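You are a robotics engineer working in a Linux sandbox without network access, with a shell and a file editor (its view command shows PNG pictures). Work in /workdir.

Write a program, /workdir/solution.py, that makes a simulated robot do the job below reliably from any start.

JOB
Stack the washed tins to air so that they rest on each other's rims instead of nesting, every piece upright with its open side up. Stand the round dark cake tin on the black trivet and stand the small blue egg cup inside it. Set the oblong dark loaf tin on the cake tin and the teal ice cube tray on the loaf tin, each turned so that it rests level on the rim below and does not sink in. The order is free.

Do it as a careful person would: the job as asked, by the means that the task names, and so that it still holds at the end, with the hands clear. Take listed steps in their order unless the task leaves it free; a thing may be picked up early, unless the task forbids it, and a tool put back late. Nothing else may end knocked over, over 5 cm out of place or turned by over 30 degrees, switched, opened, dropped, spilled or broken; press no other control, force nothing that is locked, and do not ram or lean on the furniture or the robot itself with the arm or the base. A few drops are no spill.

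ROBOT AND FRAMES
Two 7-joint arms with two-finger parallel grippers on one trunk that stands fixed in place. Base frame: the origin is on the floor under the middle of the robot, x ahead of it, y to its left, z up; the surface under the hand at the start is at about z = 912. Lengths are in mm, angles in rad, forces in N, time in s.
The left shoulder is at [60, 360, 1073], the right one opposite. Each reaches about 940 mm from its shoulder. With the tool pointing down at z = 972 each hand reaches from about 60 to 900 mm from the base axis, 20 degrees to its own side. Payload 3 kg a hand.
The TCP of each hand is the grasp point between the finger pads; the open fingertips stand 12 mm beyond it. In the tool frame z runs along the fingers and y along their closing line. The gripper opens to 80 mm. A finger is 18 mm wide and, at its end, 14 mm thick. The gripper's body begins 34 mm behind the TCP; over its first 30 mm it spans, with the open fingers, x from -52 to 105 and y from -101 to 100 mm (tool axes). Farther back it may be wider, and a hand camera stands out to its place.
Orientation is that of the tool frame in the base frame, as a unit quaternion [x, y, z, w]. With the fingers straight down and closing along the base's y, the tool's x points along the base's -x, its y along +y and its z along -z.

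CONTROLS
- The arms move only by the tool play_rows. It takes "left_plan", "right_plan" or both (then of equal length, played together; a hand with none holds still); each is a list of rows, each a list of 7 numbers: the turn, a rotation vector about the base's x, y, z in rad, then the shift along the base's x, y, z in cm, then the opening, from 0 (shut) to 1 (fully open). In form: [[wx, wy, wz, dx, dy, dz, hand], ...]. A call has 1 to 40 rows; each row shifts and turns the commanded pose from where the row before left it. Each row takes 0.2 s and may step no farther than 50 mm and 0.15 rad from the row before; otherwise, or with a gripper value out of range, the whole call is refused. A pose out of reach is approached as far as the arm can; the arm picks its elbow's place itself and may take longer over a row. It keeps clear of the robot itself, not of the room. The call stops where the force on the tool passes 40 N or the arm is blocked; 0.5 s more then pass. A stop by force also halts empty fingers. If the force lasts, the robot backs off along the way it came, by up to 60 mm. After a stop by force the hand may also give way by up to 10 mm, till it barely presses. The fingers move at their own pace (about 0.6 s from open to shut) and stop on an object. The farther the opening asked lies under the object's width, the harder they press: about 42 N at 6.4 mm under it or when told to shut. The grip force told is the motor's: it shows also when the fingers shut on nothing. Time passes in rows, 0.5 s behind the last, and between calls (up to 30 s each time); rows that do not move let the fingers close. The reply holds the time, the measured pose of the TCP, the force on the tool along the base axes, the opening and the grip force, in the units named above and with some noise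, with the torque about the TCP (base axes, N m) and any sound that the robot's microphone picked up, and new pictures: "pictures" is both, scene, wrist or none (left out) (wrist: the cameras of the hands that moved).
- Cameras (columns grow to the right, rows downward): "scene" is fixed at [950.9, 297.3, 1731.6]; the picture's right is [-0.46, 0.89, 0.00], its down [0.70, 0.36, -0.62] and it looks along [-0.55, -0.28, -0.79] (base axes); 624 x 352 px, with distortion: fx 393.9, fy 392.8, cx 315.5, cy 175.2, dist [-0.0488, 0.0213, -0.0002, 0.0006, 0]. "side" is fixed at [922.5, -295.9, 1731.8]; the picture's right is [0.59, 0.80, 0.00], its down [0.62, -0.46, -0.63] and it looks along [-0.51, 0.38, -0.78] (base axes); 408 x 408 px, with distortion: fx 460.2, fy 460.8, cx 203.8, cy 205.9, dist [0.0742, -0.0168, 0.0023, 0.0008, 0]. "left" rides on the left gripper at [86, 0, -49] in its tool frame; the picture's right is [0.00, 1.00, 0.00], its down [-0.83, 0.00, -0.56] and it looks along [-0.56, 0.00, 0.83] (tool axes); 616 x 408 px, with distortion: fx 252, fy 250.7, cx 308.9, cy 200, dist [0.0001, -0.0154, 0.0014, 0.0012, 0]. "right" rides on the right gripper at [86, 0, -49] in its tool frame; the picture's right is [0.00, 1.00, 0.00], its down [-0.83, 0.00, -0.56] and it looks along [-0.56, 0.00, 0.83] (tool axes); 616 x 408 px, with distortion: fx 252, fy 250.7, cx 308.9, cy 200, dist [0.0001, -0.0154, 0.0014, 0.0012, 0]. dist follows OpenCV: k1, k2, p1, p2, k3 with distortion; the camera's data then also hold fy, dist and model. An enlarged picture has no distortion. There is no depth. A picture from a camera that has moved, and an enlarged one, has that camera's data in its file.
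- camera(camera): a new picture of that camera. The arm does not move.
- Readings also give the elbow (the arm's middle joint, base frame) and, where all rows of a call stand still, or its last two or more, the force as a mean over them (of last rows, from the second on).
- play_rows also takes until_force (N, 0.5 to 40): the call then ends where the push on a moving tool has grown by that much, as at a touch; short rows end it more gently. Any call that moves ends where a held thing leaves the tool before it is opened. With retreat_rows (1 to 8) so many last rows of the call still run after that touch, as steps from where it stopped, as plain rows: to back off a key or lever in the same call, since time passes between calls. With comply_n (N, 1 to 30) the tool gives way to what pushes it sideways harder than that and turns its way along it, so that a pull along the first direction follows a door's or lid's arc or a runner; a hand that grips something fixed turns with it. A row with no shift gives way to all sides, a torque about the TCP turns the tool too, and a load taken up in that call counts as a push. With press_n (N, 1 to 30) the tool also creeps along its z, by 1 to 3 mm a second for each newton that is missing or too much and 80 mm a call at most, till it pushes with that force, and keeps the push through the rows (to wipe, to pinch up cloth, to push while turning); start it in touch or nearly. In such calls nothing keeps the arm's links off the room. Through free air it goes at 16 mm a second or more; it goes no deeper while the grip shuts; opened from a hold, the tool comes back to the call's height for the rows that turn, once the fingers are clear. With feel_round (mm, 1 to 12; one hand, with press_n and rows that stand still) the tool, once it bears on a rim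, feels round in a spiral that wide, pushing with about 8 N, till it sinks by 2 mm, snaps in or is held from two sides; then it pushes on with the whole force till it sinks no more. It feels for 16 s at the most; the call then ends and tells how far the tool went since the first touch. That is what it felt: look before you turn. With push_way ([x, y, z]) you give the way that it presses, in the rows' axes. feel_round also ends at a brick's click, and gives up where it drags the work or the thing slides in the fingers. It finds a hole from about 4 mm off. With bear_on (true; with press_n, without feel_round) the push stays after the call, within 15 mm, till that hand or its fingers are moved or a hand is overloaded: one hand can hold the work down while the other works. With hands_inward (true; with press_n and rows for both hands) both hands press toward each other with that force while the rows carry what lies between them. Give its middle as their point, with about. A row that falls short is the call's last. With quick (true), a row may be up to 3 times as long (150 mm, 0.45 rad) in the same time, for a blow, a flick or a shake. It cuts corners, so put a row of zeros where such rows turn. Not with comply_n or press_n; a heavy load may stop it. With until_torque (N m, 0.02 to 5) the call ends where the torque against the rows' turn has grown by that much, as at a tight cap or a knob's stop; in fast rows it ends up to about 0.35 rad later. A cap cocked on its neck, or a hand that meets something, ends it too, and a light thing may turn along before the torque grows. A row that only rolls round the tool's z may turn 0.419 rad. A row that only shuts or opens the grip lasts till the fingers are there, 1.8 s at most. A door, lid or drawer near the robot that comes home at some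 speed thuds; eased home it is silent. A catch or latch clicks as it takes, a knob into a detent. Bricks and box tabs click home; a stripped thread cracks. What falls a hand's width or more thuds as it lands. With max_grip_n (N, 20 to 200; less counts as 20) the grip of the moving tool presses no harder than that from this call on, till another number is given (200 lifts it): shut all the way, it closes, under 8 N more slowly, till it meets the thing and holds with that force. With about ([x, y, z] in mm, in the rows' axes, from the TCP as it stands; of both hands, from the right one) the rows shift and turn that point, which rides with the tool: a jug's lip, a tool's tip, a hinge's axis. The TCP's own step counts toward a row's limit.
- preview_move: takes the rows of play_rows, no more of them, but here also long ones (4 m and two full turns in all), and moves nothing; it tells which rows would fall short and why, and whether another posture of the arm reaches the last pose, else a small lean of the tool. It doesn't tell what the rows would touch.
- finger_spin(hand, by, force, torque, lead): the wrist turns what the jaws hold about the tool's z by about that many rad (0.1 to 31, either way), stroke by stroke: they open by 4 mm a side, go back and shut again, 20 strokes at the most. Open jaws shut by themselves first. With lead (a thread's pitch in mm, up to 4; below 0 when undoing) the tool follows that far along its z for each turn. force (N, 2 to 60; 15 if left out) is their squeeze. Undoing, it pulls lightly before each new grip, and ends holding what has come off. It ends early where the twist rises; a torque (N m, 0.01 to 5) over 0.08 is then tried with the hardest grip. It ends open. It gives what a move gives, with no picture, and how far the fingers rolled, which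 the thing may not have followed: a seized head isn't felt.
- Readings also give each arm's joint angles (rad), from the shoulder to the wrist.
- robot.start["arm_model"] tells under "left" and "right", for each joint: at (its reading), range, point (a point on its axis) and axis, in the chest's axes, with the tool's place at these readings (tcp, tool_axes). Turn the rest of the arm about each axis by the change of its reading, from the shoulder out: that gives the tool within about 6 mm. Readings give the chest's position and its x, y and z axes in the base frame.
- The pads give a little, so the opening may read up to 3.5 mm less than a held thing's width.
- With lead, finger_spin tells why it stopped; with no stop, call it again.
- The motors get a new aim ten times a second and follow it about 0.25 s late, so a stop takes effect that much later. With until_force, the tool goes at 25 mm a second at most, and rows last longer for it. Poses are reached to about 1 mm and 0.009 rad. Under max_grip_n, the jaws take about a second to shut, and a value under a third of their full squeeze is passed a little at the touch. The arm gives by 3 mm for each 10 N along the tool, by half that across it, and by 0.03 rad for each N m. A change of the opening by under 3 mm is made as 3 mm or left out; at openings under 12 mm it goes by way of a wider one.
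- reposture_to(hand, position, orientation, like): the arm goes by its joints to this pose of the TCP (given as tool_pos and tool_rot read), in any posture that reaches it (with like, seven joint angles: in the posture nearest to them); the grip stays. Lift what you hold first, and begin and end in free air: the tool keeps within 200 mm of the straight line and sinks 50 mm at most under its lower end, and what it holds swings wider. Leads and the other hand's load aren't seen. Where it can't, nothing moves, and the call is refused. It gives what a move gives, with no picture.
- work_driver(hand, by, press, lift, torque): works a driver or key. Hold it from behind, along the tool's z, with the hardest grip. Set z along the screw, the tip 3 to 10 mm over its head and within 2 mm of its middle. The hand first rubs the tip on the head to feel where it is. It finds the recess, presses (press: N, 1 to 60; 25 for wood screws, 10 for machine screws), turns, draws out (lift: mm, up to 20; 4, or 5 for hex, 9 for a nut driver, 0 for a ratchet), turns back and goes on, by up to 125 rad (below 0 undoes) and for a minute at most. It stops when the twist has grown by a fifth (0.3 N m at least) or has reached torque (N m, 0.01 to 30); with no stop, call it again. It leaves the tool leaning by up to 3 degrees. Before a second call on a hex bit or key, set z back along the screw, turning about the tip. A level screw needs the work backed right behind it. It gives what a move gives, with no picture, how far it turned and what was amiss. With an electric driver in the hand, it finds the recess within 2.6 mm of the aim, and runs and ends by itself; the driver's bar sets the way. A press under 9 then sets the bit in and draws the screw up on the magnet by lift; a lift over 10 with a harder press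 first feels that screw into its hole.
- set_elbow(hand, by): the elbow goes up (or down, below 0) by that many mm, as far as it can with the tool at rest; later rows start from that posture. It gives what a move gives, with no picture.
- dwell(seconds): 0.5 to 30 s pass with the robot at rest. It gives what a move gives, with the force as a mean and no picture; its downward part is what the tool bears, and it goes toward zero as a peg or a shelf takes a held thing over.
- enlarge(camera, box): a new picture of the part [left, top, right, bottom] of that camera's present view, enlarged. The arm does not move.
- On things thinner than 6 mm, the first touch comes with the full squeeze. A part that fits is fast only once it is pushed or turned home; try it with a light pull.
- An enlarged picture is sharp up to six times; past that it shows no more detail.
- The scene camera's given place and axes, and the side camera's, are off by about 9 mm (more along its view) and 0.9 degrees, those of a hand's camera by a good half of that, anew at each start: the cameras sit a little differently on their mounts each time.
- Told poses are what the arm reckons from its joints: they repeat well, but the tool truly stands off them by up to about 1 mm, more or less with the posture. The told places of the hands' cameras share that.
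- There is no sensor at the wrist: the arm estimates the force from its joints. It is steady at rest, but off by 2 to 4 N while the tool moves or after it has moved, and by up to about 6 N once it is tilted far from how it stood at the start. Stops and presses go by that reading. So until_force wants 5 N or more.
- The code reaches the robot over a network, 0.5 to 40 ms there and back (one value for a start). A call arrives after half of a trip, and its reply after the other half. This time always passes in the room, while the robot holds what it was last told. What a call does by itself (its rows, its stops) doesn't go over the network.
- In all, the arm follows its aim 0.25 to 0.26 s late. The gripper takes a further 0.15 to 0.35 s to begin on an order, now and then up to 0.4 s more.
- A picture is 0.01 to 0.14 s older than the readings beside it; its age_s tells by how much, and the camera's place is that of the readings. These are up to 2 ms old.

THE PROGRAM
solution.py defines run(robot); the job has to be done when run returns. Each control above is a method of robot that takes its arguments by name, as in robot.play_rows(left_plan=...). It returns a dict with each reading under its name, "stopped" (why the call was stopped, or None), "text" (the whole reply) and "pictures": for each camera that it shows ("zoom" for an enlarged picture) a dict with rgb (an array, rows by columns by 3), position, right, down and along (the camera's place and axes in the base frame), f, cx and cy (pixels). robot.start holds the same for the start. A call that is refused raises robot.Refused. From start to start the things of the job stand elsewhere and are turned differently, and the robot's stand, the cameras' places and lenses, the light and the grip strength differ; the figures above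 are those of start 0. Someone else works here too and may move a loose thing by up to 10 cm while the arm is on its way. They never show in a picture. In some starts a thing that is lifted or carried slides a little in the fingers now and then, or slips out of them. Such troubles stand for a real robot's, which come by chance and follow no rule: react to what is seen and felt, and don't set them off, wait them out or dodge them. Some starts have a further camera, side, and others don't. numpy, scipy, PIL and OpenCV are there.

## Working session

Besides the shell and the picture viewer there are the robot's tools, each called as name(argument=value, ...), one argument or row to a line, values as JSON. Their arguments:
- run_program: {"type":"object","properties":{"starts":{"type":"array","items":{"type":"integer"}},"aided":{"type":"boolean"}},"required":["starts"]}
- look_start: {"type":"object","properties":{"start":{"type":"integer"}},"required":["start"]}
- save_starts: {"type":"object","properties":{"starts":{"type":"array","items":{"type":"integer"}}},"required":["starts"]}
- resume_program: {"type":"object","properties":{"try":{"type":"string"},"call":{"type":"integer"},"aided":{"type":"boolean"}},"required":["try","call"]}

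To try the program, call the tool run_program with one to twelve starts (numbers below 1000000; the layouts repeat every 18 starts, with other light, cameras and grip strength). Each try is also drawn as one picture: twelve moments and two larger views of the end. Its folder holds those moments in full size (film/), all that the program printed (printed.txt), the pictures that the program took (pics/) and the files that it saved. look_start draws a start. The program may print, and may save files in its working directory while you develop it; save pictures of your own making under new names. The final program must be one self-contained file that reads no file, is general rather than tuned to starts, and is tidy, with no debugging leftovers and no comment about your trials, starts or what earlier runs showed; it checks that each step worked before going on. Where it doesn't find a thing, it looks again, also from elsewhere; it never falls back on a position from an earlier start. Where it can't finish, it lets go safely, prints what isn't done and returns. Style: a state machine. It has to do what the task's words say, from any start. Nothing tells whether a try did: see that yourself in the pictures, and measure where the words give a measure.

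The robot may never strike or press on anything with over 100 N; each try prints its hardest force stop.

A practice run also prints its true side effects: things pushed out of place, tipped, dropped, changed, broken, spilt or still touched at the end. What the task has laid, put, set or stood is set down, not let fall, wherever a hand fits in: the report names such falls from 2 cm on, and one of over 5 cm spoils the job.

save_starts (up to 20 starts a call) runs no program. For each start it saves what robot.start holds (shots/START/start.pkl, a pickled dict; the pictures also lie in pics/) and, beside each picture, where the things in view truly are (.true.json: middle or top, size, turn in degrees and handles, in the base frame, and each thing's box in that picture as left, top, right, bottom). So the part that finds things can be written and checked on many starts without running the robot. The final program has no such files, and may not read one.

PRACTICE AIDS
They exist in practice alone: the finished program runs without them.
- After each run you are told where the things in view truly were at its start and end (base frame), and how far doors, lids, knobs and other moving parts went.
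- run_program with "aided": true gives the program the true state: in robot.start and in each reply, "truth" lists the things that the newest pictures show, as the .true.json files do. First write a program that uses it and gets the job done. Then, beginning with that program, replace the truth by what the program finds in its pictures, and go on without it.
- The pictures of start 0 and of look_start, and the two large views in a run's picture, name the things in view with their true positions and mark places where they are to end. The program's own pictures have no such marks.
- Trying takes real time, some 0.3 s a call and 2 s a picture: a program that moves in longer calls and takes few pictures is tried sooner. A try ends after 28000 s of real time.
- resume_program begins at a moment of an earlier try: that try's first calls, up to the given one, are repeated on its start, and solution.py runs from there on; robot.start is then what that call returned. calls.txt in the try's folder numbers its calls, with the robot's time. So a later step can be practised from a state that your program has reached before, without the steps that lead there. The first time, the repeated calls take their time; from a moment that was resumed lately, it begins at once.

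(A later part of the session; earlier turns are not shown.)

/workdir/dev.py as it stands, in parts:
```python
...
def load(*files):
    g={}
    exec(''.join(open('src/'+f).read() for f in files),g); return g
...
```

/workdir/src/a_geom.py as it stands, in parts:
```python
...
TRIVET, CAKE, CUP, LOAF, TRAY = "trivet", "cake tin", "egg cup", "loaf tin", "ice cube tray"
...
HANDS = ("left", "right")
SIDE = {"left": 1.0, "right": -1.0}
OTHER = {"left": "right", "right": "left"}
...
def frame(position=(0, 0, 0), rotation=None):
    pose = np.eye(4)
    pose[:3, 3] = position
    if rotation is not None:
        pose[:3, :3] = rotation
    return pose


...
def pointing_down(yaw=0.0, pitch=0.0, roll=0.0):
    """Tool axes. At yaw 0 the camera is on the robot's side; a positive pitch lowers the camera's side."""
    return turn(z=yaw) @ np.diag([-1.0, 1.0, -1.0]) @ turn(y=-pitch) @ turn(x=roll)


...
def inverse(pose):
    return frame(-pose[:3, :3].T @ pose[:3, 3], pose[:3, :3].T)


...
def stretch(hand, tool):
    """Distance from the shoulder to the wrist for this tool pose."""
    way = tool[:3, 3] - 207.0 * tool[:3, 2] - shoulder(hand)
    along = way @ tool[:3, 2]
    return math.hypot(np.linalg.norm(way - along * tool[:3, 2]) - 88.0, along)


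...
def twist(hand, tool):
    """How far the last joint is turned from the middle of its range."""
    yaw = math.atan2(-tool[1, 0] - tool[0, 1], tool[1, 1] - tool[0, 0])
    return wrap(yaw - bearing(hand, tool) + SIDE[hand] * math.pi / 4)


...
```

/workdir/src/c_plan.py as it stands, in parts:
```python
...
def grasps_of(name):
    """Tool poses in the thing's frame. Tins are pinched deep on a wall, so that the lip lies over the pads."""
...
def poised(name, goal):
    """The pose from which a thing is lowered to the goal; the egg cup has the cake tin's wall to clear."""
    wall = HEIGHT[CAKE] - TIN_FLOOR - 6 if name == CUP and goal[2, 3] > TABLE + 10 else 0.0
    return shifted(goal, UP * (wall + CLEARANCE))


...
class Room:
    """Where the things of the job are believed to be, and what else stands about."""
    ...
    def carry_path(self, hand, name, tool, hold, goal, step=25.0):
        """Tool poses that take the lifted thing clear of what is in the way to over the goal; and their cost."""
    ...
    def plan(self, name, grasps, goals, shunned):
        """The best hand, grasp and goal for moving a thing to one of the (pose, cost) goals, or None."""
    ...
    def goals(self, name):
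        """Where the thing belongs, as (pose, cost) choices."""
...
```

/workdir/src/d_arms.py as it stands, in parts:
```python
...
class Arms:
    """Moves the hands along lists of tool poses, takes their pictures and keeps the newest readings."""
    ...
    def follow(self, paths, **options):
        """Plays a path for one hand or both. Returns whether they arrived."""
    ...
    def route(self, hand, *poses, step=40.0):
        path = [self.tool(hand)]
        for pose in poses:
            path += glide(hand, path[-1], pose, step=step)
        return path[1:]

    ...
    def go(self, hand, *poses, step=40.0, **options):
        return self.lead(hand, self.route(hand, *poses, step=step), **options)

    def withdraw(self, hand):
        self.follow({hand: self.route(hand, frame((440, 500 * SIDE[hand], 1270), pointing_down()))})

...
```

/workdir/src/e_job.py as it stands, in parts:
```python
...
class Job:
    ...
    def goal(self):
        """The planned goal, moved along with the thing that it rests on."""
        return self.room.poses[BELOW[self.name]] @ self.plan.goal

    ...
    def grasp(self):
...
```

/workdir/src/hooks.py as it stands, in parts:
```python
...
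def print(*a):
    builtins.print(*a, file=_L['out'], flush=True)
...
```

```bash
cd /workdir; cat src/hooks.py; cat tplan.py
```

```text
import builtins, pickle, time
_L = dict(out=None, log=[], tag='', truth={}, job=None)
def print(*a):
    builtins.print(*a, file=_L['out'], flush=True)
def _err(n, p):
    t = _L['truth'].get(n)
    if t is None or p is None: return 'no truth'
    c = apply(p, [0, 0, HEIGHT[n] / 2]) - np.array(t['centre'])
    a = 0 if n in (CAKE, CUP) else math.degrees(wrap(yaw_of(p) - math.radians(t['yaw']), math.pi))
    return 'err %s yaw %.1f tilt %.1f/%s' % (np.round(c, 1).tolist(), a, math.degrees(tilt_of(p)), t['tilt'])
_look = Arms.look
def look(self, *hands):
    views = []
    for h in hands:
        v = _look(self, h)[0]; views.append(v); J = _L['job']
        tr = {t['name']: t for t in self.readings.get('truth', [])}
        for n, t in tr.items():
            o = _L['truth'].get(n)
            if o and 'centre' in t and 'centre' in o and (n != J.name or J.hold is None) and np.linalg.norm(np.array(t['centre']) - o['centre']) > 4:
                print('     !! MOVED', n, o['centre'], '->', t['centre'], 'yaw', o.get('yaw'), t.get('yaw'), 'tilt', t.get('tilt'), '(in work: %s)' % J.name)
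        _L['truth'].update(tr)
        pic = dict(self.readings['pictures'][h]); pic['rgb'] = cv2.imencode('.png', np.asarray(pic['rgb']))[1]
        _L['log'].append(dict(tag=_L['tag'], name=J.name, cam=h, pic=pic, truth=dict(_L['truth']), tools=v.tools, widths=v.openings, clock=self.readings['clock'],
                              poses=dict(J.room.poses), hold=J.hold, hand=J.plan and J.plan.hand, mounts=dict(self.mounts), step=_L['step']))
    return views
Arms.look = look
_follow = Arms.follow
def follow(self, paths, **o):
    ok = _follow(self, paths, **o); st = self.readings['stopped']
    snd = [l for l in self.readings['text'].split('\n') if 'sound' in l.lower() or 'heard' in l.lower()]
    if not ok or st or snd:
        print('     move', {h: np.round(self.tool(h)[:3, 3] - p[-1][:3, 3], 1).tolist() for h, p in paths.items()}, 'ok' if ok else 'SHORT', (st or '')[:100], snd or '', *[l[l.find('(row'):][:70] for l in self.readings['text'].split('\n') if 'out of reach' in l])
    return ok
Arms.follow = follow
def _spy(fn, label):
    def spied(*a, **k):
        s = fn(*a, **k); name = a[0] if isinstance(a[0], str) else CUP
        print('     %s %s sup %.2f share %.2f %s' % (label, name, s.support, s.share, _err(name, s.pose))); return s
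    return spied
def _spym(key):
    fn = getattr(Job, key)
    def spied(self, name, *a, **k):
        s = fn(self, name, *a, **k)
        print('     %s %s sup %.2f share %.2f %s' % (key, name, s.support, s.share, _err(name, s.pose))); return s
    setattr(Job, key, spied)
_spym('sight'); _spym('find')
_roam = roam
def roam(name, *a, **k):
    return _roam(name, *a, **k) if _L['tag'] in ('survey', 'search') else _spy(_roam, 'roam')(name, *a, **k)
def _wrap(key):
    fn = getattr(Job, key)
    def state(self):
        _L['tag'] = key; _L['job'] = self; _L['step'] += 1; t = time.process_time()
        print(key.upper(), self.name, '#%d' % _L['step'], 't', self.arms.readings['clock'])
        nxt = fn(self)
        if key == 'survey':
            for n, p in self.room.poses.items(): print('    ', n, np.round(p[:3, 3]), _err(n, p))
            _L['relief'] = self.room.relief
        elif key == 'choose' and nxt is State.APPROACH:
            P = self.plan; a, b = self.origin @ P.grasp.tool, self.goal @ P.grasp.tool
            if self.spot is not None: print('     spot tilt %.0f; tool tilts %.0f %.0f' % (math.degrees(tilt_of(self.spot)), 180 - math.degrees(tilt_of(a)), 180 - math.degrees(tilt_of(b))), P.grasp.pinch)
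            print('    ', self.name, P.hand, 'cost %.1f' % P.cost, 'g', np.round(P.grasp.tool[:3, 3]), 'gc %.1f' % P.grasp.cost, 'at', np.round(a[:3, 3]), 'to', np.round(b[:3, 3]), 'twist %.2f %.2f' % (twist(P.hand, a), twist(P.hand, b)), 'stretch %d %d' % (stretch(P.hand, a), stretch(P.hand, b)))
        elif self.hold is not None:
            d = self.hold @ self.plan.grasp.tool
            print('     w %.1f' % self.arms.width(self.hand), 'slide', np.round(d[:3, 3], 1).tolist(), np.round(np.degrees(turn_vector(d[:3, :3])), 1).tolist(), 'F', self.arms.readings[self.hand + '_wrist_force'])
        if time.process_time() - t > 5: print('     cpu %.0f' % (time.process_time() - t))
        return nxt
    setattr(Job, key, state)
for _s in State:
    if _s is not State.END: _wrap(_s.name.lower())
def run(robot):
    _L.update(out=open('out.txt', 'w'), log=[], truth={}, step=0)
    try:
        Job(robot).run()
    finally:
        pickle.dump(dict(log=_L['log'], relief=_L.get('relief')), open('log.pkl', 'wb'))
import json,glob,time,sys
exec(''.join(open('src/'+f).read() for f in ('a_geom.py','b_vision.py','c_plan.py')))
for s in range(18):
    T={}
    for f in glob.glob(f'shots/{s}/pics/*.true.json'):
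        for t in json.load(open(f))['things']: T.setdefault(t['name'],t)
    room=Room()
    for n in THINGS: t=T[n]; room.poses[n]=upright([*t['centre'][:2],t['foot_top_z'][0]],math.radians(t['yaw']))
    out=[]
    for n in (CAKE,CUP,LOAF,TRAY):
        t0=time.time(); P=room.plan(n,grasps_of(n),room.goals(n),[])
        if not P: out.append(n+' NONE'); break
        out.append('%s %s c%.1f gc%.1f y%d s%d %.1fs'%(n[:4],P.hand[0],P.cost,P.grasp.cost,math.degrees(yaw_of(P.goal)),stretch(P.hand,shifted(P.goal@P.grasp.tool,UP*38)),time.time()-t0)); room.poses[n]=P.goal
    print(s,room.poses[TRIVET][:2,3],' | '.join(out))
```

```bash
cd /workdir && cat src/b_vision.py
```

```text
# ---------------------------------------------------------------- how the things look

Edges = namedtuple("Edges", "points normals signs facing")


def edge(curve, sign, facing=(-1.0, 1.0)):
    """A curve as pictures show it. sign is +1 where they brighten outward; facing bounds the cosine
    between its outward normal and the way to the camera."""
    points, normals = curve
    return Edges(points, normals, np.full(len(points), float(sign)), np.tile(facing, (len(points), 1)))


def joined(*edges):
    return Edges(*map(np.concatenate, zip(*edges)))


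def trivet_bars():
    for middle in np.arange(-3, 4) * 20.0:
        half = math.sqrt(80 ** 2 - (abs(middle) + 4) ** 2) - 6
        for side in (-1, 1):
            y = middle + side * 4.0
            yield edge(segment((-half, y, 17), (half, y, 17), (0, side, 0), 16), -1)


EDGES = {
    TRIVET: joined(edge(circle(89.5, 16.3, 10), -0.7), edge(circle(80.6, 17.2, 10), 1), *trivet_bars()),
    CAKE: joined(edge(circle(105.0, 73.5, 6), -0.5), edge(circle(96.8, 72.0, 6), 0.8, (-1, 0.05)),
                 edge(circle(100.4, 74.8, 6), 0.8, (0.05, 1))),
    CUP: joined(edge(circle(23.8, 61.8, 4), -1), edge(circle(21.0, 1.5, 4), 1, (0.2, 1))),
    LOAF: joined(edge(oblong(125.2, 65.2, 12, 68.5, 7), -0.7), edge(oblong(116.6, 56.7, 6, 69.3, 7), 0.9)),
    TRAY: joined(edge(oblong(135.3, 52.8, 10, 31.4, 10), -1),
                 *[edge(oblong(14.0, 18.8, 3, 31.6, 13, (row * TRAY_PITCH, side * 22.5)), 1)
                   for row in range(-3, 4) for side in (-1, 1)]),
}
EDGE_CONTRAST = 0.022
EDGE_WEIGHT = 0.5


def ramp(value, low, high):
    return np.clip((value - low) / (high - low), 0, 1)


def disc(radius):
    return cv2.getStructuringElement(cv2.MORPH_ELLIPSE, (2 * radius + 1, 2 * radius + 1))


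class View:
    """One picture of a hand's camera. `mounts` holds the cameras' corrections and is shared by all views."""

    def __init__(self, hand, picture, mounts, tools, openings):
        self.hand, self.mounts, self.tools, self.openings = hand, mounts, tools, openings
        self.told = frame(picture["position"], np.c_[picture["right"], picture["down"], picture["along"]])
        self.focal = np.array([picture["f"], picture.get("fy", picture["f"])])
        self.middle = np.array([picture["cx"], picture["cy"]])
        self.dist = np.array(picture.get("dist", np.zeros(5)), float)
        rgb = np.asarray(picture["rgb"], np.float32)
        self.light = cv2.GaussianBlur(np.log(rgb.mean(2) + 12), (0, 0), 0.7)
        red, green, blue = cv2.split(np.log(cv2.GaussianBlur(rgb, (0, 0), 1.0) + 12))
        plain = (np.abs(green - red) < 0.16) & (np.abs(blue - green) < 0.16)
        greener, bluer = (part - (np.median(part[plain]) if plain.any() else 0) for part in (green - red, blue - green))
        self.teal = np.float32(ramp(greener, 0.15, 0.3) * ramp(greener - 2 * bluer, 0.0, 0.15))
        self.blue = np.float32(ramp(bluer, 0.1, 0.22) * ramp(greener, -0.05, 0.02))
        self.shade = {name: self.light - 1.5 * (blue - red) if name == CUP else self.light for name in THINGS}
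        self.free = self.unhidden()

    @property
    def pose(self):
        return self.told @ self.mounts.get(self.hand, np.eye(4))

    def project(self, points, pose=None):
        """Pixels of base-frame points; far outside the picture for points that the lens cannot take in."""
        x, y, z = np.moveaxis(apply(inverse(self.pose if pose is None else pose), points), -1, 0)
        ahead = z > 0.45 * np.hypot(x, y) + 5
        z = np.where(ahead, z, np.inf)
        x, y = x / z, y / z
        k1, k2, p1, p2, k3 = self.dist
        r2 = x * x + y * y
        radial = 1 + r2 * (k1 + r2 * (k2 + r2 * k3))
        u = x * radial + 2 * p1 * x * y + p2 * (r2 + 2 * x * x)
        v = y * radial + 2 * p2 * x * y + p1 * (r2 + 2 * y * y)
        return np.where(ahead[..., None], np.stack([u, v], -1) * self.focal + self.middle, -1e3)

    def unhidden(self):
        """1 where the picture is not covered by the robot's hands."""
        free = np.ones(self.light.shape, np.float32)
        for hand in HANDS:
            solids = [grid((-10, 10), side * (self.openings[hand] / 2 + np.array(across)), along) for side in (-1, 1)
                      for across, along in (((0, 14), (12, -9)), ((8, 20), (-8, -18)), ((12, 30), (-17, -36)))]
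            if hand != self.hand:
                solids += [grid((-28, 28), (-101, 101), (-36, -95)), grid((65, 108), (-22, 22), (-30, -75)),
                           np.vstack([circle(48, z, 25)[0] for z in (-90, -280)])]
            mask = np.ones_like(free)
            for solid in solids:
                pixels = self.project(apply(self.tools[hand], solid))
                pixels = pixels[pixels[:, 0] > -999]
                if len(pixels) > 2:
                    cv2.fillConvexPoly(mask, cv2.convexHull(np.int32(pixels)), 0.0)
            free *= cv2.erode(mask, disc((9 if hand == self.hand else 3) * (1 if self.mounts else 2)))
        free[:3], free[-3:], free[:, :3], free[:, -3:] = 0, 0, 0, 0
        return free

    @staticmethod
    def sample(image, pixels, border=cv2.BORDER_CONSTANT):
        flat = np.asarray(pixels, np.float32).reshape(-1, 2)
        padded = np.vstack([flat, np.zeros((1024 - len(flat) % 1024, 2), np.float32)]).reshape(-1, 1024, 2)
        values = cv2.remap(image, padded, None, cv2.INTER_LINEAR, borderMode=border)
        return values.ravel()[:len(flat)].reshape(np.shape(pixels)[:-1])

    def ways_from(self, points):
        way = self.pose[:3, 3] - points
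        return way / np.linalg.norm(way, axis=-1, keepdims=True)

    def sees(self, points, others):
        """Which points are in the picture, and not hidden by a hand or by the other things (name: pose)."""
        seen = self.sample(self.free, self.project(points)) > 0.99
        way = self.ways_from(points)
        for name, pose in others.items():
            offset = apply(pose, UP * HEIGHT[name] / 2) - points
            nearest = (offset * way).sum(1)
            spare = SPAN[name] ** 2 - (offset ** 2).sum(1) + nearest ** 2
            close = np.nonzero(seen & (spare > 0))[0]
            if len(close):
                steps = np.maximum(nearest[close, None] + np.sqrt(spare[close, None]) * np.linspace(-1, 1, 56), 5.0)
                trail = points[close, None] + way[close, None] * steps[..., None]
                seen[close] = distance_to(name, pose, trail.reshape(-1, 3)).reshape(steps.shape).min(1) > 1.5
        return seen

    def seen_edges(self, name, pose, others):
        edges = EDGES[name]
        points = apply(pose, edges.points)
        way = self.ways_from(points)
        facing = (way * (edges.normals @ pose[:3, :3].T)).sum(1)
        seen = (facing >= edges.facing[:, 0]) & (facing < edges.facing[:, 1]) & (way @ pose[:3, 2] > 0.2)
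        if seen.any():
            seen[seen] = self.sees(points[seen], others)
        return seen

    def match(self, name, pose, seen, width):
        """Looks across each seen edge point for the picture's edge, which may lie about `width` mm off."""
        points, normals, signs, _ = (part[seen] for part in EDGES[name])
        placed, outward = apply(pose, points), normals @ pose[:3, :3].T
        pixels = self.project(placed)
        along = self.project(placed + np.cross(pose[:3, 2], outward)) - pixels
        along /= np.linalg.norm(along, axis=1, keepdims=True) + 1e-9
        across = along[:, ::-1] * (1, -1)
        across *= np.sign(((self.project(placed + outward) - pixels) * across).sum(1, keepdims=True) + 1e-9)
        scale = self.focal[0] / np.linalg.norm(placed - self.pose[:3, 3], axis=1)
        pace = np.clip(0.7 * scale, 1.0, 2.2)
        leeway = np.maximum(width * scale, 1.0)
        steps = np.arange(-1, 1.001, 1 / math.ceil(5 * (leeway / pace).max() + 4))
        offsets = steps * (len(steps) - 1) / 4 * pace[:, None]
        patch = (pixels[:, None, None] + across[:, None, None] * offsets[..., None, None]
                 + (along * pace[:, None])[:, None, None] * np.linspace(-3, 3, 5)[:, None])
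        profile = self.sample(self.shade[name], patch, cv2.BORDER_REPLICATE).mean(2)
        slope = profile[:, 2:] - profile[:, :-2]
        left, size, right = np.abs(slope[:, :-2]), np.abs(slope[:, 1:-1]), np.abs(slope[:, 2:])
        peak = (size > left) & (size >= right)
        place = offsets[:, 2:-2] + peak * pace[:, None] * 0.25 * (right - left) / np.maximum(
            2 * size - left - right, 1e-6)
        trust = peak * size ** 2 / (size ** 2 + EDGE_CONTRAST ** 2) * np.exp(-0.5 * (place / leeway[:, None]) ** 2)
        trust *= np.where(slope[:, 1:-1] * signs[:, None] < 0, 1 - np.abs(signs[:, None]), 1.0)
        best = np.arange(len(points)), (trust * size ** 0.5).argmax(1)
        return Match(self, name, points, pixels + across * place[best][:, None], across, trust[best], scale)


Match = namedtuple("Match", "view name points pixels across trust scale")
Sighting = namedtuple("Sighting", "pose support share")
UNSEEN = Sighting(None, 0.0, 0.0)


def misfit(match, pose, camera=None):
    """How far the edge points of a thing at `pose` lie from where they were seen, in units of their error."""
    pixels = match.view.project(apply(pose, match.points), camera)
    return ((pixels - match.pixels) * match.across).sum(1) / np.hypot(1.5, 1.8 * match.scale)


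# ---------------------------------------------------------------- fitting poses to pictures

RESTING = np.array([30.0, 30.0, 0.7, 0.002, 0.002, 0.2])
LOOSE = np.array([10.0, 10.0, 8.0, 0.08, 0.08, 0.08])
LEANING = np.array([12.0, 12.0, 10.0, 0.16, 0.16, 0.08])
IN_HAND = {CAKE: np.array([7.0, 1.5, 10.0, 0.07, 0.06, 0.08]), LOAF: np.array([5.0, 1.5, 10.0, 0.09, 0.06, 0.03]),
           TRAY: np.array([4.0, 1.5, 6.0, 0.02, 0.05, 0.02]), CUP: np.array([4.0, 1.5, 6.0, 0.01, 0.04, 0.01])}
MOUNT_ERROR = np.array([3.5, 3.5, 7.0, 0.007, 0.007, 0.007])
PRIOR = 0.006
CELL = 2.5


def nudge(change):
    return frame(change[:3], turn(*change[3:]))


def top_of(name, pose):
    return upright(apply(pose, UP * HEIGHT[name]), yaw_of(pose))


def gradients(function, point):
    """The value of a function of six unknowns and its derivatives."""
    value = function(point)
    return value, np.stack([(function(point + step) - value) / 0.01 for step in np.eye(6) * 0.01], 1)


def judge(name, pose, views, others):
    """How well the pictures bear a pose out (support, 0 to 1), and how many outlines' worth they show of it."""
    matches = [view.match(name, pose, seen, 1.6) for view in views
               if (seen := view.seen_edges(name, pose, others)).any()]
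    if not matches:
        return Sighting(pose, 0.0, 0.0)
    trust = np.concatenate([match.trust for match in matches])
    sharpness = np.concatenate([np.minimum(match.scale, 0.8) ** 2 for match in matches])
    share = len(trust) / (np.diff(EDGES[name].facing) / 2).sum()
    return Sighting(pose, float(np.average(trust, weights=sharpness)) * share / (share + 0.05), share)


def settle(name, pose, views, others, spread=RESTING, axes=None, guess=None):
    """Draws a pose onto the edges near it. `spread` is how far it may shift and turn along and about `axes`;
    `guess` is a first guess of that change, in units of the spread."""
    axes = top_of(name, pose) if axes is None else axes
    local = inverse(axes) @ pose

    def placed(unknowns):
        return axes @ nudge(unknowns * spread) @ local

    state = np.zeros(6) if guess is None else guess
    seen = [(view, mask) for view in views if (mask := view.seen_edges(name, placed(state), others)).any()]
    for width in (3.5, 2.5, 1.8, 1.3, 1.3) if guess is None else (2.0, 1.5, 1.3):
        normal, pull = np.eye(6), -state
        for view, mask in seen:
            match = view.match(name, placed(state), mask, width)
            value, slopes = gradients(lambda u: misfit(match, placed(u)), state)
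            weighted = slopes.T * match.trust * EDGE_WEIGHT
            normal, pull = normal + weighted @ slopes, pull - weighted @ value
        state = state + np.linalg.solve(normal, pull)
    return judge(name, placed(state), views, others)


def roam(name, pose, views, others, spread, axes=None, count=1500):
    """Searches at random round a pose for the one whose outline the pictures show best, and settles it."""
    axes = top_of(name, pose) if axes is None else axes
    local = inverse(axes) @ pose
    edges, chance = EDGES[name], np.random.default_rng(0)
    probes = []
    for view in views:
        seen = np.nonzero(view.seen_edges(name, pose, others))[0]
        seen = chance.permutation(seen)[:90]
        if len(seen):
            probes.append((view, apply(local, edges.points[seen]), edges.normals[seen] @ local[:3, :3].T,
                           edges.signs[seen]))
    if not probes:
        return Sighting(pose, 0.0, 0.0)

    def scores(states, reach):
        changes = states * spread
        rotations = axes[:3, :3] @ Rotation.from_rotvec(changes[:, 3:]).as_matrix()
        origins = apply(axes, changes[:, :3])[:, None]
        total = 0.0
        for view, points, normals, signs in probes:
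            inner, outer = (view.project((points + side * reach * normals) @ rotations.transpose(0, 2, 1) + origins)
                            for side in (-1, 1))
            rise = view.sample(view.shade[name], outer) - view.sample(view.shade[name], inner)
            shown = view.sample(view.free, outer) * view.sample(view.free, inner)
            total = total + (np.tanh(rise / 0.12) * shown) @ signs
        return total / sum(np.abs(probe[3]).sum() for probe in probes) - PRIOR * (states ** 2).sum(1)

    states = np.vstack([np.zeros(6), chance.normal(size=(count, 6)) * chance.uniform(0.3, 1.2, (count, 1))])
    fine = np.minimum(np.array([4, 4, 4, 0.04, 0.04, 0.04]) / spread, 0.6)
    for reach, size in ((3.6, 1.5), (3.6, 1.0), (3.2, 0.8), (2.6, 0.5), (2.0, 0.35), (1.6, 0.2)):
        best = states[np.argsort(-scores(states, reach))[:count // 40]]
        states = np.vstack([best, np.repeat(best, 14, 0) + chance.normal(size=(len(best) * 14, 6)) * fine * size])
    guesses = [np.zeros(6)]
    for state in states[np.argsort(-scores(states, 1.6))]:
        if len(guesses) < 5 and all(np.linalg.norm((state - guess) / fine) > 1.2 for guess in guesses):
            guesses.append(state)

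    def merit(sighting):
        change = inverse(axes) @ sighting.pose @ inverse(local)
        return sighting.support - PRIOR * ((np.r_[change[:3, 3], turn_vector(change[:3, :3])] / spread) ** 2).sum()

    return max((settle(name, pose, views, others, spread, axes, guess) for guess in guesses), key=merit)


def stencils(name, shape):
    """(yaw, spectra) of the outline's gradient at each turn that looks different."""
    edges = EDGES[name]
    weights = edges.signs * np.diff(edges.facing)[:, 0] * (edges.points[:, 2] > HEIGHT[name] - 5)
    weights = weights / np.abs(weights).sum()
    for yaw in np.radians([0.0] if name in (CAKE, CUP) else np.arange(0, 180, 3.0)):
        cells = -np.rint(edges.points @ turn(z=yaw).T / CELL).astype(int)
        layers = np.zeros((2, *shape), np.float32)
        for layer, part in zip(layers, (edges.normals @ turn(z=yaw).T).T):
            np.add.at(layer, (cells[:, 0], cells[:, 1]), weights * part)
        yield yaw, fft.rfft2(layers)


def scan(name, views, foot, area, slack=0, count=3):
    """The likeliest upright poses with the foot at this height within area (x from, x to, y from, y to).
    Each view may be off by `slack` cells."""
    margin = math.ceil(SPAN[name] / CELL)
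    shape = [fft.next_fast_len(int((high - low) / CELL) + 2 * margin + 1) for low, high in (area[:2], area[2:])]
    xs, ys = (low + CELL * (np.arange(size) - margin) for low, size in zip(area[::2], shape))
    plane = np.stack(np.meshgrid(xs, ys, [foot + HEIGHT[name] - 1], indexing="ij"), -1)[:, :, 0]
    fields, cover = [], np.full(shape, 0.6, np.float32)
    for view in views:
        pixels = view.project(plane)
        weight = np.float32(view.sample(view.free, pixels) * ramp(view.ways_from(plane)[..., 2], 0.3, 0.55))
        if weight.sum() < 50:
            continue
        blur = np.clip(0.3 * CELL * view.focal[0] / (view.pose[2, 3] - plane[0, 0, 2]), 0.4, 3.0)
        light = view.sample(cv2.GaussianBlur(view.shade[name], (0, 0), blur), pixels, cv2.BORDER_REPLICATE)
        slope = np.array(np.gradient(light))
        cover += cv2.blur(weight, (int(1.4 * margin),) * 2)
        if name in (TRAY, CUP):
            tint = view.sample(view.teal if name == TRAY else view.blue, pixels)
            weight = weight * cv2.dilate(tint, disc(2 if name == TRAY else 16))
        limit = 0.15 if name == CUP else 0.04
        fields.append(fft.rfft2(slope * weight / np.sqrt((slope ** 2).sum(0) + limit ** 2)))
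    if not fields:
        return []
    if not slack:
        fields = [sum(fields)]
    best, yaws = np.zeros(shape, np.float32), np.zeros(shape)
    for yaw, stencil in stencils(name, shape):
        score = sum(cv2.dilate(fft.irfft2((field * stencil).sum(0), shape), disc(slack)) for field in fields) / cover
        score = cv2.blur(score, (2 * slack + 1,) * 2)
        yaws[score > best] = yaw
        best = np.maximum(best, score)
    best[(xs < area[0]) | (xs > area[1])] = 0
    best[:, (ys < area[2]) | (ys > area[3])] = 0
    poses = []
    for _ in range(count):
        i, j = np.unravel_index(best.argmax(), shape)
        if best[i, j] > 0:
            poses.append(upright((xs[i], ys[j], foot), yaws[i, j]))
        best[max(i - 4, 0):i + 5, max(j - 4, 0):j + 5] = 0
    return poses


def calibrate(views, poses, mounts):
    """Fits the cameras' mounts and the poses of the resting things together. Changes `poses` and `mounts`."""
    def without(name):
        return {other: pose for other, pose in poses.items() if other != name}

    alone = {}
    for view in views:
        for name, pose in poses.items():
            if view.seen_edges(name, pose, without(name)).mean() > 0.25:
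                sighting = roam(name, pose, [view], without(name), np.array([6, 6, 5, 0.004, 0.004, 0.02]), count=400)
                if sighting.support > 0.45:
                    alone[view, name] = sighting.pose, view.seen_edges(name, sighting.pose, without(name))
    slots = {key: slice(6 * k, 6 * k + 6) for k, key in enumerate((*HANDS, *poses))}
    state, first = np.zeros(6 * len(slots)), dict(poses)

    def placed(name, unknowns):
        axes = top_of(name, first[name])
        return axes @ nudge(unknowns * RESTING) @ inverse(axes) @ first[name]

    matches = [view.match(name, pose, seen, 1.5) for (view, name), (pose, seen) in alone.items()]
    for tolerance, width in ((8, 0), (2, 0), (1, 0), (0.6, 0), (1, 2.5), (1, 1.8), (1, 1.3), (1, 1.3)):
        if width:
            matches = [view.match(name, poses[name], seen, width) for (view, name), (_, seen) in alone.items()]
        normal, pull = np.eye(len(state)), -state
        for match in matches:
            hand, thing = slots[match.view.hand], slots[match.name]
            slopes = np.zeros((len(match.points), len(state)))
            value, slopes[:, thing] = gradients(lambda u: misfit(match, placed(match.name, u)), state[thing])
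            _, slopes[:, hand] = gradients(
                lambda u: misfit(match, poses[match.name], match.view.told @ nudge(u * MOUNT_ERROR)), state[hand])
            weighted = slopes.T * match.trust / (1 + (value / tolerance) ** 2)
            normal, pull = normal + weighted @ slopes, pull - weighted @ value
        state = state + np.linalg.solve(normal, pull)
        mounts.update({hand: nudge(state[slots[hand]] * MOUNT_ERROR) for hand in HANDS})
        poses.update({name: placed(name, state[slots[name]]) for name in first})
    for view in views:
        view.free = view.unhidden()


def evidence(sighting):
    return sighting.share * (sighting.support - 0.35)


def sure(sighting):
    return sighting.support > 0.52 and sighting.share > 0.15


def locate(name, views, others, foot, area):
    """The best sighting of a thing standing upright with its foot at this height."""
    sightings = [settle(name, pose, views, others) for pose in scan(name, views, foot, area, 1, 4)]
    return max(sightings, key=evidence, default=UNSEEN)


def locate_leaning(name, views, others, foot, area):
    """The best sighting of a thing that has come to rest aslant, with its foot near this height."""
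    poses = scan(name, views, foot, area, 3, 2)
    return max((roam(name, pose, views, others, LEANING) for pose in poses), key=evidence, default=UNSEEN)


CUP_RINGS = np.array([circle(1.0, 0, 0.3)[0] * radius + z * UP for z, radius in CUP_PROFILE])


def bluest(views, area, height):
    """The place at this height where the views agree best on a blue patch of the egg cup's size."""
    xs, ys = np.arange(*area[:2], 4.0), np.arange(*area[2:], 4.0)
    places = grid(xs, ys, height).reshape(len(ys), len(xs), 3)
    blue = sum(view.sample(view.blue * view.free, view.project(places)) for view in views)
    shown = sum(view.sample(view.free, view.project(places)) for view in views)
    agreed = (blue / (shown + 0.3)) ** 2
    score = ndimage.gaussian_filter(agreed, 3) - 1.5 * ndimage.gaussian_filter(agreed, 10)
    return places.reshape(-1, 3)[score.argmax()]


class Silhouettes:
    """The blue that the views show on the level plane round a place, to fit a fallen egg cup to.
    A state is the cup's (x, y, heading, z, tilt), its middle counted from that place."""
    CELL = 1.5

    def __init__(self, views, others, place):
        offsets = np.arange(-48, 49) * self.CELL
        plane = place + grid(offsets, offsets, 0.0)
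        self.place, self.corner, self.layers = place, plane[0], []
        for view in views:
            seen = view.sees(plane, others) & (view.ways_from(plane)[:, 2] > 0.35)
            blue = view.sample(view.blue, view.project(plane))
            self.layers.append((view.pose[:3, 3], *np.float32([blue, seen]).reshape(2, len(offsets), -1)))

    def compare(self, state):
        """The support is the square of the overlap between the cup's silhouette and the blue."""
        x, y, heading, z, tilt = state
        pose = lying(self.place + (x, y, z), heading, tilt)
        rings, both, either, share = apply(pose, CUP_RINGS), 0.0, 1.0, 0.0
        for eye, blue, seen in self.layers:
            cast = eye + (rings - eye) * (self.place[2] - eye[2]) / (rings[..., 2:] - eye[2])
            corners = np.int32(np.clip((cast - self.corner)[..., :2] / self.CELL, -500, 500) * 16)
            shape = np.zeros_like(seen)
            for pair in zip(corners, corners[1:]):
                cv2.fillConvexPoly(shape, cv2.convexHull(np.vstack(pair)), 1.0, shift=4)
            if (eye - rings[-1, 0]) @ pose[:3, 2] > 0:
                cv2.fillConvexPoly(shape, corners[-1], 0.0, shift=4)
            both += (np.minimum(shape, blue) * seen).sum()
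            either += (np.maximum(shape, blue) * seen).sum()
            share += (shape * seen).sum() / (shape.sum() + 1)
        return Sighting(pose, float(both / either) ** 2, float(share))

    def fit(self, guesses, free):
        """The best sighting near the guessed states, of which the first `free` numbers may change."""
        def loss(head, tail):
            return -self.compare((*head, *tail)).support

        steps = np.vstack([np.zeros(free), np.diag([7, 7, 0.25, 6, 0.2][:free])])
        found = []
        for guess in sorted(guesses, key=lambda state: loss(state, ()))[:4]:
            head = optimize.minimize(loss, guess[:free], (guess[free:],), "Nelder-Mead",
                                     options={"initial_simplex": guess[:free] + steps, "maxfev": 40 * free}).x
            found.append(self.compare((*head, *guess[free:])))
        return max(found, key=lambda sighting: sighting.support)


def locate_fallen_cup(views, others, foot, area):
    """The egg cup lying flat on a floor at this height, unless another attitude fits plainly better."""
    silhouettes = Silhouettes(views, others, bluest(views, area, foot + CUP_MIDDLE_LYING))
    headings = np.arange(0, 6.2, 0.39)
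    flat = silhouettes.fit([(0, 0, heading, 0, CUP_LYING) for heading in headings], 3)
    free = silhouettes.fit([(0, 0, heading, 8, tilt) for heading in headings for tilt in (0.1, 1.0, 1.9)], 5)
    return free if free.support > flat.support + 0.11 else flat


def settle_fallen_cup(pose, views, others):
    silhouettes = Silhouettes(views, others, apply(pose, UP * HEIGHT[CUP] / 2))
    return silhouettes.fit([(0, 0, math.atan2(pose[1, 2], pose[0, 2]), 0, tilt_of(pose))], 3)


RELIEF_CELL = 4.0
RELIEF_GRID = np.stack(np.meshgrid(np.arange(250, 1050, RELIEF_CELL), np.arange(-660, 660, RELIEF_CELL), [0.0],
                                   indexing="ij"), -1)[:, :, 0]


def relief(views, poses):
    """Heights of whatever else stands about, from the edges on which the views agree; zero where nothing does."""
    best = np.zeros(RELIEF_GRID.shape[:2], np.float32)
    heights = np.zeros_like(best)
    soft = [cv2.GaussianBlur(view.light, (0, 0), 1.0) for view in views]
    for z in np.arange(TABLE, TABLE + 220, 7):
        total, squares, count = 0.0, 0.0, 0.0
        for view, light in zip(views, soft):
            pixels = view.project(RELIEF_GRID + UP * z)
            shown = np.float32(view.sample(view.free, pixels) > 0.99)
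            slope = np.array(np.gradient(view.sample(light, pixels, cv2.BORDER_REPLICATE)))
            slope *= shown / np.sqrt((slope ** 2).sum(0) + 0.06 ** 2)
            total, squares, count = total + slope, squares + (slope ** 2).sum(0), count + shown
        pairs = cv2.blur(np.maximum(count * (count - 1), 20), (5, 5))
        agreement = cv2.blur((total ** 2).sum(0) - squares, (5, 5)) / pairs
        heights[agreement > best] = z
        best = np.maximum(best, agreement)
    solid = (best > 0.2) & (heights > TABLE + 25)
    for name, pose in poses.items():
        level = RELIEF_GRID.reshape(-1, 3) + UP * (pose[2, 3] + 2)
        solid &= distance_to(name, pose, level).reshape(solid.shape) > 35
    heights = ndimage.minimum_filter(heights * solid, 3)
    radius = RELIEF_CELL * np.hypot(*np.mgrid[-8:9, -8:9])
    return ndimage.grey_dilation(heights, structure=-2.5 * np.maximum(radius - 10, 0))
```

```bash
cd /workdir && cat > t37.py <<'EOF'
import pickle
exec(''.join(open('src/'+f).read() for f in ('a_geom.py','b_vision.py','c_plan.py')))
D=pickle.load(open('runs/012_start37/log.pkl','rb'))
L=D['log']
e=[x for x in L if x['step']==17][-1]
room=Room(); room.poses=dict(e['poses']); room.relief=D['relief']
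e0=[x for x in L if x['step']==15][0]
r0=Room(); r0.poses=dict(e0['poses']); r0.relief=D['relief']
P=r0.plan(CUP,grasps_of(CUP),r0.goals(CUP),[])
print(P.hand,P.cost,P.goal[:3,3])
tool=e['tools']['right']
for h,lab in ((inverse(P.grasp.tool),'nominal'),(e['hold'],'taken'),(frame((-3.2,.4,-1.7))@inverse(P.grasp.tool),'slid')):
  for step in (45,25):
    p,c=room.carry_path('right',CUP,tool,h,P.goal,step)
    print(lab,step,len(p),c, stretch('right',poised(CUP,P.goal)@inverse(h)), twist('right',poised(CUP,P.goal)@inverse(h)))
EOF
python3 t37.py; grep -n "out of reach" -r runs/012*/out.txt | head
```

```text
right 9.605700085694824 [726.71877322  90.44372787 935.14428545]
nominal 45 11 0.6868200546793715 699.8111691015143 1.7182181639381158
nominal 25 19 0.6868027237943222 699.8111691015143 1.7182181639381158
taken 45 11 0.6852547521044691 699.7756683518888 1.712813651292735
taken 25 19 0.6852369468955266 699.7756683518888 1.712813651292735
slid 45 11 0.7634723746727419 702.5694028249623 1.7205703455627486
slid 25 19 0.7634546649982843 702.5694028249623 1.7205703455627486
```

```bash
cd /workdir && grep -h "MOVED" runs/00[5-9]*/out.txt runs/01*/out.txt | awk '{print $3,$4}' | sort | uniq -c; grep "MOVED trivet" runs/*/out.txt | head; echo; grep -h "MOVED" runs/006*/out.txt runs/010*/out.txt runs/012*/out.txt | cut -c1-160; python3 tplan.py
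```

```text
     12 cake tin
     32 egg cup
     11 ice cube
     12 loaf tin
runs/004_start5/out.txt:  !! MOVED trivet [740.   0. 912.] -> [811.   1. 912.] at over cake tin 26.0
runs/004_start8/out.txt:  !! MOVED trivet [740.  50. 912.] -> [917.  53. 912.] at over cake tin 25.8
runs/004_start8/out.txt:  !! MOVED trivet [918.  53. 912.] -> [925.  54. 912.] at set cake tin 27.7

     !! MOVED egg cup [640.0, -204.0, 943.0] -> [664.0, -293.0, 943.0] yaw -161.0 -154.0 tilt 0 (in work: egg cup)
     !! MOVED egg cup [678.0, 33.0, 968.0] -> [676.0, 37.0, 965.0] yaw -100.0 -100.0 tilt 0 (in work: egg cup)
     !! MOVED loaf tin [689.0, 48.0, 1077.0] -> [593.0, 288.0, 947.0] yaw -8.0 -8.0 tilt 0 (in work: loaf tin)
     !! MOVED egg cup [517.0, -338.0, 943.0] -> [552.0, -390.0, 943.0] yaw 169.0 177.0 tilt 0 (in work: egg cup)
     !! MOVED egg cup [520.0, -314.0, 981.0] -> [558.0, -255.0, 935.0] yaw 161.0 149.0 tilt 86 (in work: egg cup)
     !! MOVED loaf tin [638.0, 46.0, 1044.0] -> [637.0, 44.0, 1040.0] yaw 161.0 160.0 tilt 0 (in work: loaf tin)
     !! MOVED ice cube tray [480.0, -140.0, 928.0] -> [494.0, -232.0, 928.0] yaw 0.0 1.0 tilt 0 (in work: ice cube tray)
     !! MOVED loaf tin [528.0, 273.0, 947.0] -> [556.0, 218.0, 947.0] yaw -178.0 -179.0 tilt 0 (in work: loaf tin)
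     !! MOVED egg cup [780.0, -466.0, 943.0] -> [708.0, -417.0, 943.0] yaw 20.0 22.0 tilt 0 (in work: egg cup)
     !! MOVED ice cube tray [531.0, -267.0, 966.0] -> [532.0, -250.0, 928.0] yaw -95.0 -99.0 tilt 0 (in work: ice cube tray)
     !! MOVED loaf tin [550.0, 223.0, 947.0] -> [589.0, 173.0, 947.0] yaw 2.0 1.0 tilt 0 (in work: loaf tin)
     !! MOVED loaf tin [742.0, 6.0, 1067.0] -> [595.0, 176.0, 947.0] yaw 30.0 0.0 tilt 0 (in work: loaf tin)
     !! MOVED cake tin [530.0, 100.0, 949.0] -> [521.0, 22.0, 949.0] yaw 0.0 -3.0 tilt 0 (in work: cake tin)
     !! MOVED cake tin [455.0, 100.0, 949.0] -> [481.0, 84.0, 949.0] yaw -91.0 -91.0 tilt 0 (in work: cake tin)
     !! MOVED egg cup [640.0, -204.0, 943.0] -> [720.0, -230.0, 943.0] yaw -161.0 -166.0 tilt 0 (in work: egg cup)
     !! MOVED egg cup [720.0, -231.0, 982.0] -> [723.0, -231.0, 943.0] yaw -166.0 -166.0 tilt 0 (in work: egg cup)
     !! MOVED egg cup [722.0, -232.0, 981.0] -> [726.0, -231.0, 943.0] yaw -166.0 -166.0 tilt 0 (in work: egg cup)
     !! MOVED egg cup [727.0, -230.0, 981.0] -> [729.0, -232.0, 943.0] yaw -166.0 -166.0 tilt 0 (in work: egg cup)
     !! MOVED egg cup [729.0, -231.0, 981.0] -> [733.0, -231.0, 943.0] yaw -165.0 -165.0 tilt 0 (in work: egg cup)
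     !! MOVED ice cube tray [580.0, -190.0, 928.0] -> [642.0, -208.0, 928.0] yaw 0.0 0.0 tilt 0 (in work: ice cube tray)
     !! MOVED egg cup [532.0, -247.0, 943.0] -> [618.0, -279.0, 943.0] yaw 3.0 5.0 tilt 0 (in work: egg cup)
     !! MOVED loaf tin [600.0, 220.0, 947.0] -> [645.0, 196.0, 947.0] yaw 0.0 -1.0 tilt 0 (in work: loaf tin)
     !! MOVED ice cube tray [580.0, -90.0, 928.0] -> [575.0, -90.0, 928.0] yaw 0.0 1.0 tilt 0 (in work: ice cube tray)
     !! MOVED ice cube tray [575.0, -90.0, 928.0] -> [571.0, -89.0, 928.0] yaw 1.0 1.0 tilt 0 (in work: ice cube tray)
     !! MOVED cake tin [530.0, 50.0, 949.0] -> [512.0, 5.0, 949.0] yaw 0.0 -1.0 tilt 0 (in work: cake tin)
0 [690. 100.] cake l c0.4 gc0.0 y-91 s585 0.7s | egg  r c3.4 gc-0.0 y-63 s662 1.0s | loaf l c0.1 gc0.0 y-14 s628 0.2s | ice  l c1.3 gc0.0 y-105 s651 0.2s
1 [740. 100.] cake l c0.4 gc0.0 y0 s588 0.6s | egg  r c8.8 gc1.4 y-101 s683 1.0s | loaf l c0.4 gc0.0 y22 s624 0.2s | ice  l c2.9 gc1.2 y-67 s671 0.2s
2 [740.   0.] cake l c0.6 gc0.0 y14 s638 0.6s | egg  r c2.6 gc-0.0 y-52 s651 0.6s | loaf l c3.9 gc0.0 y74 s639 0.1s | ice  r c4.5 gc2.4 y-15 s685 0.1s
3 [640.  50.] cake l c0.5 gc0.0 y14 s513 0.4s | egg  r c4.3 gc0.9 y69 s643 0.6s | loaf l c0.1 gc0.0 y160 s604 0.1s | ice  r c1.2 gc0.0 y70 s677 0.1s
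4 [740.  50.] cake l c0.5 gc0.0 y0 s643 0.4s | egg  r c4.3 gc-0.0 y-27 s675 0.9s | loaf l c1.3 gc0.0 y-163 s645 0.2s | ice  l c4.8 gc1.2 y-72 s690 0.2s
5 [740.   0.] cake l c0.6 gc0.0 y14 s638 0.4s | egg  r c2.7 gc-0.0 y49 s651 0.6s | loaf l c3.3 gc0.0 y45 s641 0.2s | ice  r c7.1 gc2.4 y149 s699 0.2s
6 [740. 100.] cake l c0.4 gc0.0 y0 s654 0.3s | egg  r c8.5 gc0.9 y-11 s666 0.6s | loaf l c0.6 gc0.0 y-157 s624 0.1s | ice  l c2.9 gc1.2 y-67 s671 0.1s
7 [690. 100.] cake l c0.4 gc0.0 y0 s583 0.4s | egg  r c3.0 gc-0.0 y137 s662 0.6s | loaf l c0.1 gc0.0 y-14 s628 0.1s | ice  l c1.3 gc0.0 y75 s651 0.1s
8 [740.  50.] cake l c0.5 gc0.0 y0 s643 0.4s | egg  r c4.0 gc-0.0 y-40 s675 0.6s | loaf l c1.1 gc0.0 y29 s632 0.1s | ice  l c6.9 gc1.2 y-60 s685 0.1s
9 [740.   0.] cake l c0.6 gc0.0 y-163 s604 0.5s | egg  r c2.8 gc-0.0 y-123 s667 0.6s | loaf r c4.3 gc0.0 y-58 s637 0.1s | ice  r c4.3 gc1.2 y31 s699 0.1s
10 [740. 100.] cake l c0.4 gc0.0 y0 s654 0.4s | egg  r c8.4 gc1.4 y-99 s682 0.5s | loaf l c0.5 gc0.0 y-160 s628 0.1s | ice  l c3.2 gc1.2 y-70 s673 0.1s
11 [690. 100.] cake l c0.4 gc0.0 y0 s583 0.4s | egg  r c2.9 gc-0.0 y151 s662 0.5s | loaf l c0.1 gc0.0 y-14 s628 0.1s | ice  l c1.3 gc0.0 y75 s651 0.2s
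12 [690.  50.] cake l c0.5 gc0.0 y14 s545 0.5s | egg  r c2.0 gc-0.0 y122 s649 0.8s | loaf l c0.1 gc0.0 y174 s630 0.1s | ice  l c2.1 gc0.0 y84 s670 0.2s
13 [690.  50.] cake l c0.4 gc0.0 y-5 s605 0.5s | egg  r c2.0 gc-0.0 y64 s649 0.9s | loaf l c0.1 gc0.0 y-11 s638 0.3s | ice  l c2.1 gc0.0 y78 s670 0.2s
14 [690.  50.] cake l c0.5 gc0.0 y14 s575 0.7s | egg  r c1.9 gc-0.0 y-99 s649 0.7s | loaf l c0.2 gc0.0 y-8 s632 0.2s | ice  r c3.8 gc1.2 y-98 s694 0.2s
15 [740.  50.] cake l c0.5 gc0.0 y0 s643 0.4s | egg  r c3.9 gc-0.0 y-161 s675 0.5s | loaf l c1.4 gc0.0 y14 s647 0.2s | ice  l c4.9 gc1.2 y-75 s691 0.2s
16 [740. 100.] cake l c0.4 gc0.0 y0 s588 0.5s | egg  r c8.2 gc0.9 y-139 s668 0.6s | loaf l c0.3 gc0.0 y22 s626 0.1s | ice  l c3.8 gc1.2 y-68 s672 0.2s
17 [690.  50.] cake l c0.5 gc0.0 y14 s545 0.6s | egg  r c2.1 gc-0.0 y-47 s649 1.0s | loaf l c0.2 gc0.0 y-16 s645 0.2s | ice  r c3.3 gc1.2 y-106 s691 0.2s
```

```bash
cd /workdir && cp solution.py solution_dev_012.py && cat > src/x_reach.py <<'EOF'


def run(robot):
    arms = Arms(robot)
    out = open('out.txt', 'w')
    for hand in HANDS:
        arms.withdraw(OTHER[hand])
        for z, yaw, pitch, y in ((1150, 0, 0, 50), (1150, 1.5, 0, 50), (1150, -1.5, -0.15, 0), (1100, 2.2*SIDE[hand]*-1, -0.28, -60), (1200, 0.7, 0, 300)):
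            a = frame((620, y * SIDE[hand] + 60 * SIDE[hand], z), pointing_down(yaw, pitch))
            arms.go(hand, a)
            b = frame((900, y * SIDE[hand], z), pointing_down(yaw, pitch))
            path = arms.route(hand, b, step=12)
            k = next((i for i, p in enumerate(path) if stretch(hand, p) > 690), len(path) - 1)
            arms.follow({hand: path[:k + 1]})
            for lim in (700, 704, 708, 712, 716, 720):
                fine = arms.route(hand, b, step=0.5)
                t = next((p for p in fine if stretch(hand, p) > lim), None)
                if t is None: break
                ok = arms.go(hand, t, step=5)
                print(hand, z, yaw, lim, 'got %.1f' % stretch(hand, arms.tool(hand)), ok, np.round(arms.tool(hand)[:3, 3] - t[:3, 3], 1), (arms.readings['stopped'] or '')[:80], np.round(arms.readings[hand + '_wrist_force'], 1), file=out, flush=True)
                if not ok: break
            arms.go(hand, a)
EOF
cat src/a_geom.py src/b_vision.py src/c_plan.py src/d_arms.py src/x_reach.py > solution.py; cat build.sh
```

```text
#!/bin/bash
# ./build.sh [dev [extra.py]]
cd /workdir; cat src/a_geom.py src/b_vision.py src/c_plan.py src/d_arms.py src/e_job.py $([ "$1" = dev ] && echo src/hooks.py) $2 > solution.py && python3 -c "import solution" && wc -l solution.py
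```

run_program(
  starts=[0],
  aided=true,
)

```text
start 0: the program ran to its end; ended at 148 s after 92 calls; force stops 0; side effects: none; picture: runs/013_start0/film.png
truly, at the start (base frame, mm): cake tin middle [455.0, 100.0, 949.0], turned -91.0 degrees; trivet middle [690.0, 100.0, 921.0], turned -90.0 degrees; egg cup middle [514.0, -315.0, 943.0], turned -93.0 degrees; loaf tin middle [550.0, 320.0, 947.0], turned 0.0 degrees; ice cube tray middle [513.0, -97.0, 928.0], turned -178.0 degrees; tea towel middle [568.0, 600.0, 915.0], its own corners [[443.0, 442.0, 913.0], [448.0, 443.0, 915.0], [447.0, 450.0, 916.0], [448.0, 454.0, 918.0]], 26% lying open; saucepan lid middle [903.0, -66.0, 1027.0], turned -130.0 degrees; saucepan middle [850.0, -130.0, 961.0], turned -130.0 degrees
truly, at the end (base frame, mm): cake tin middle [455.0, 100.0, 949.0], turned -91.0 degrees; trivet middle [690.0, 100.0, 921.0], turned -90.0 degrees; egg cup middle [514.0, -315.0, 943.0], turned -93.0 degrees; loaf tin middle [550.0, 320.0, 947.0], turned 0.0 degrees; ice cube tray middle [513.0, -97.0, 928.0], turned -178.0 degrees; tea towel middle [568.0, 600.0, 915.0], its own corners [[443.0, 442.0, 913.0], [448.0, 443.0, 915.0], [447.0, 450.0, 916.0], [448.0, 454.0, 918.0]], 26% lying open; flask cup middle [1000.0, -270.0, 1144.0], turned -90.0 degrees; lid middle [996.0, -524.0, 1113.0], turned -98.0 degrees; vacuum flask middle [1000.0, -270.0, 1038.0], turned -90.0 degrees; sink plug middle [970.0, -350.0, 927.0], turned -90.0 degrees
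```

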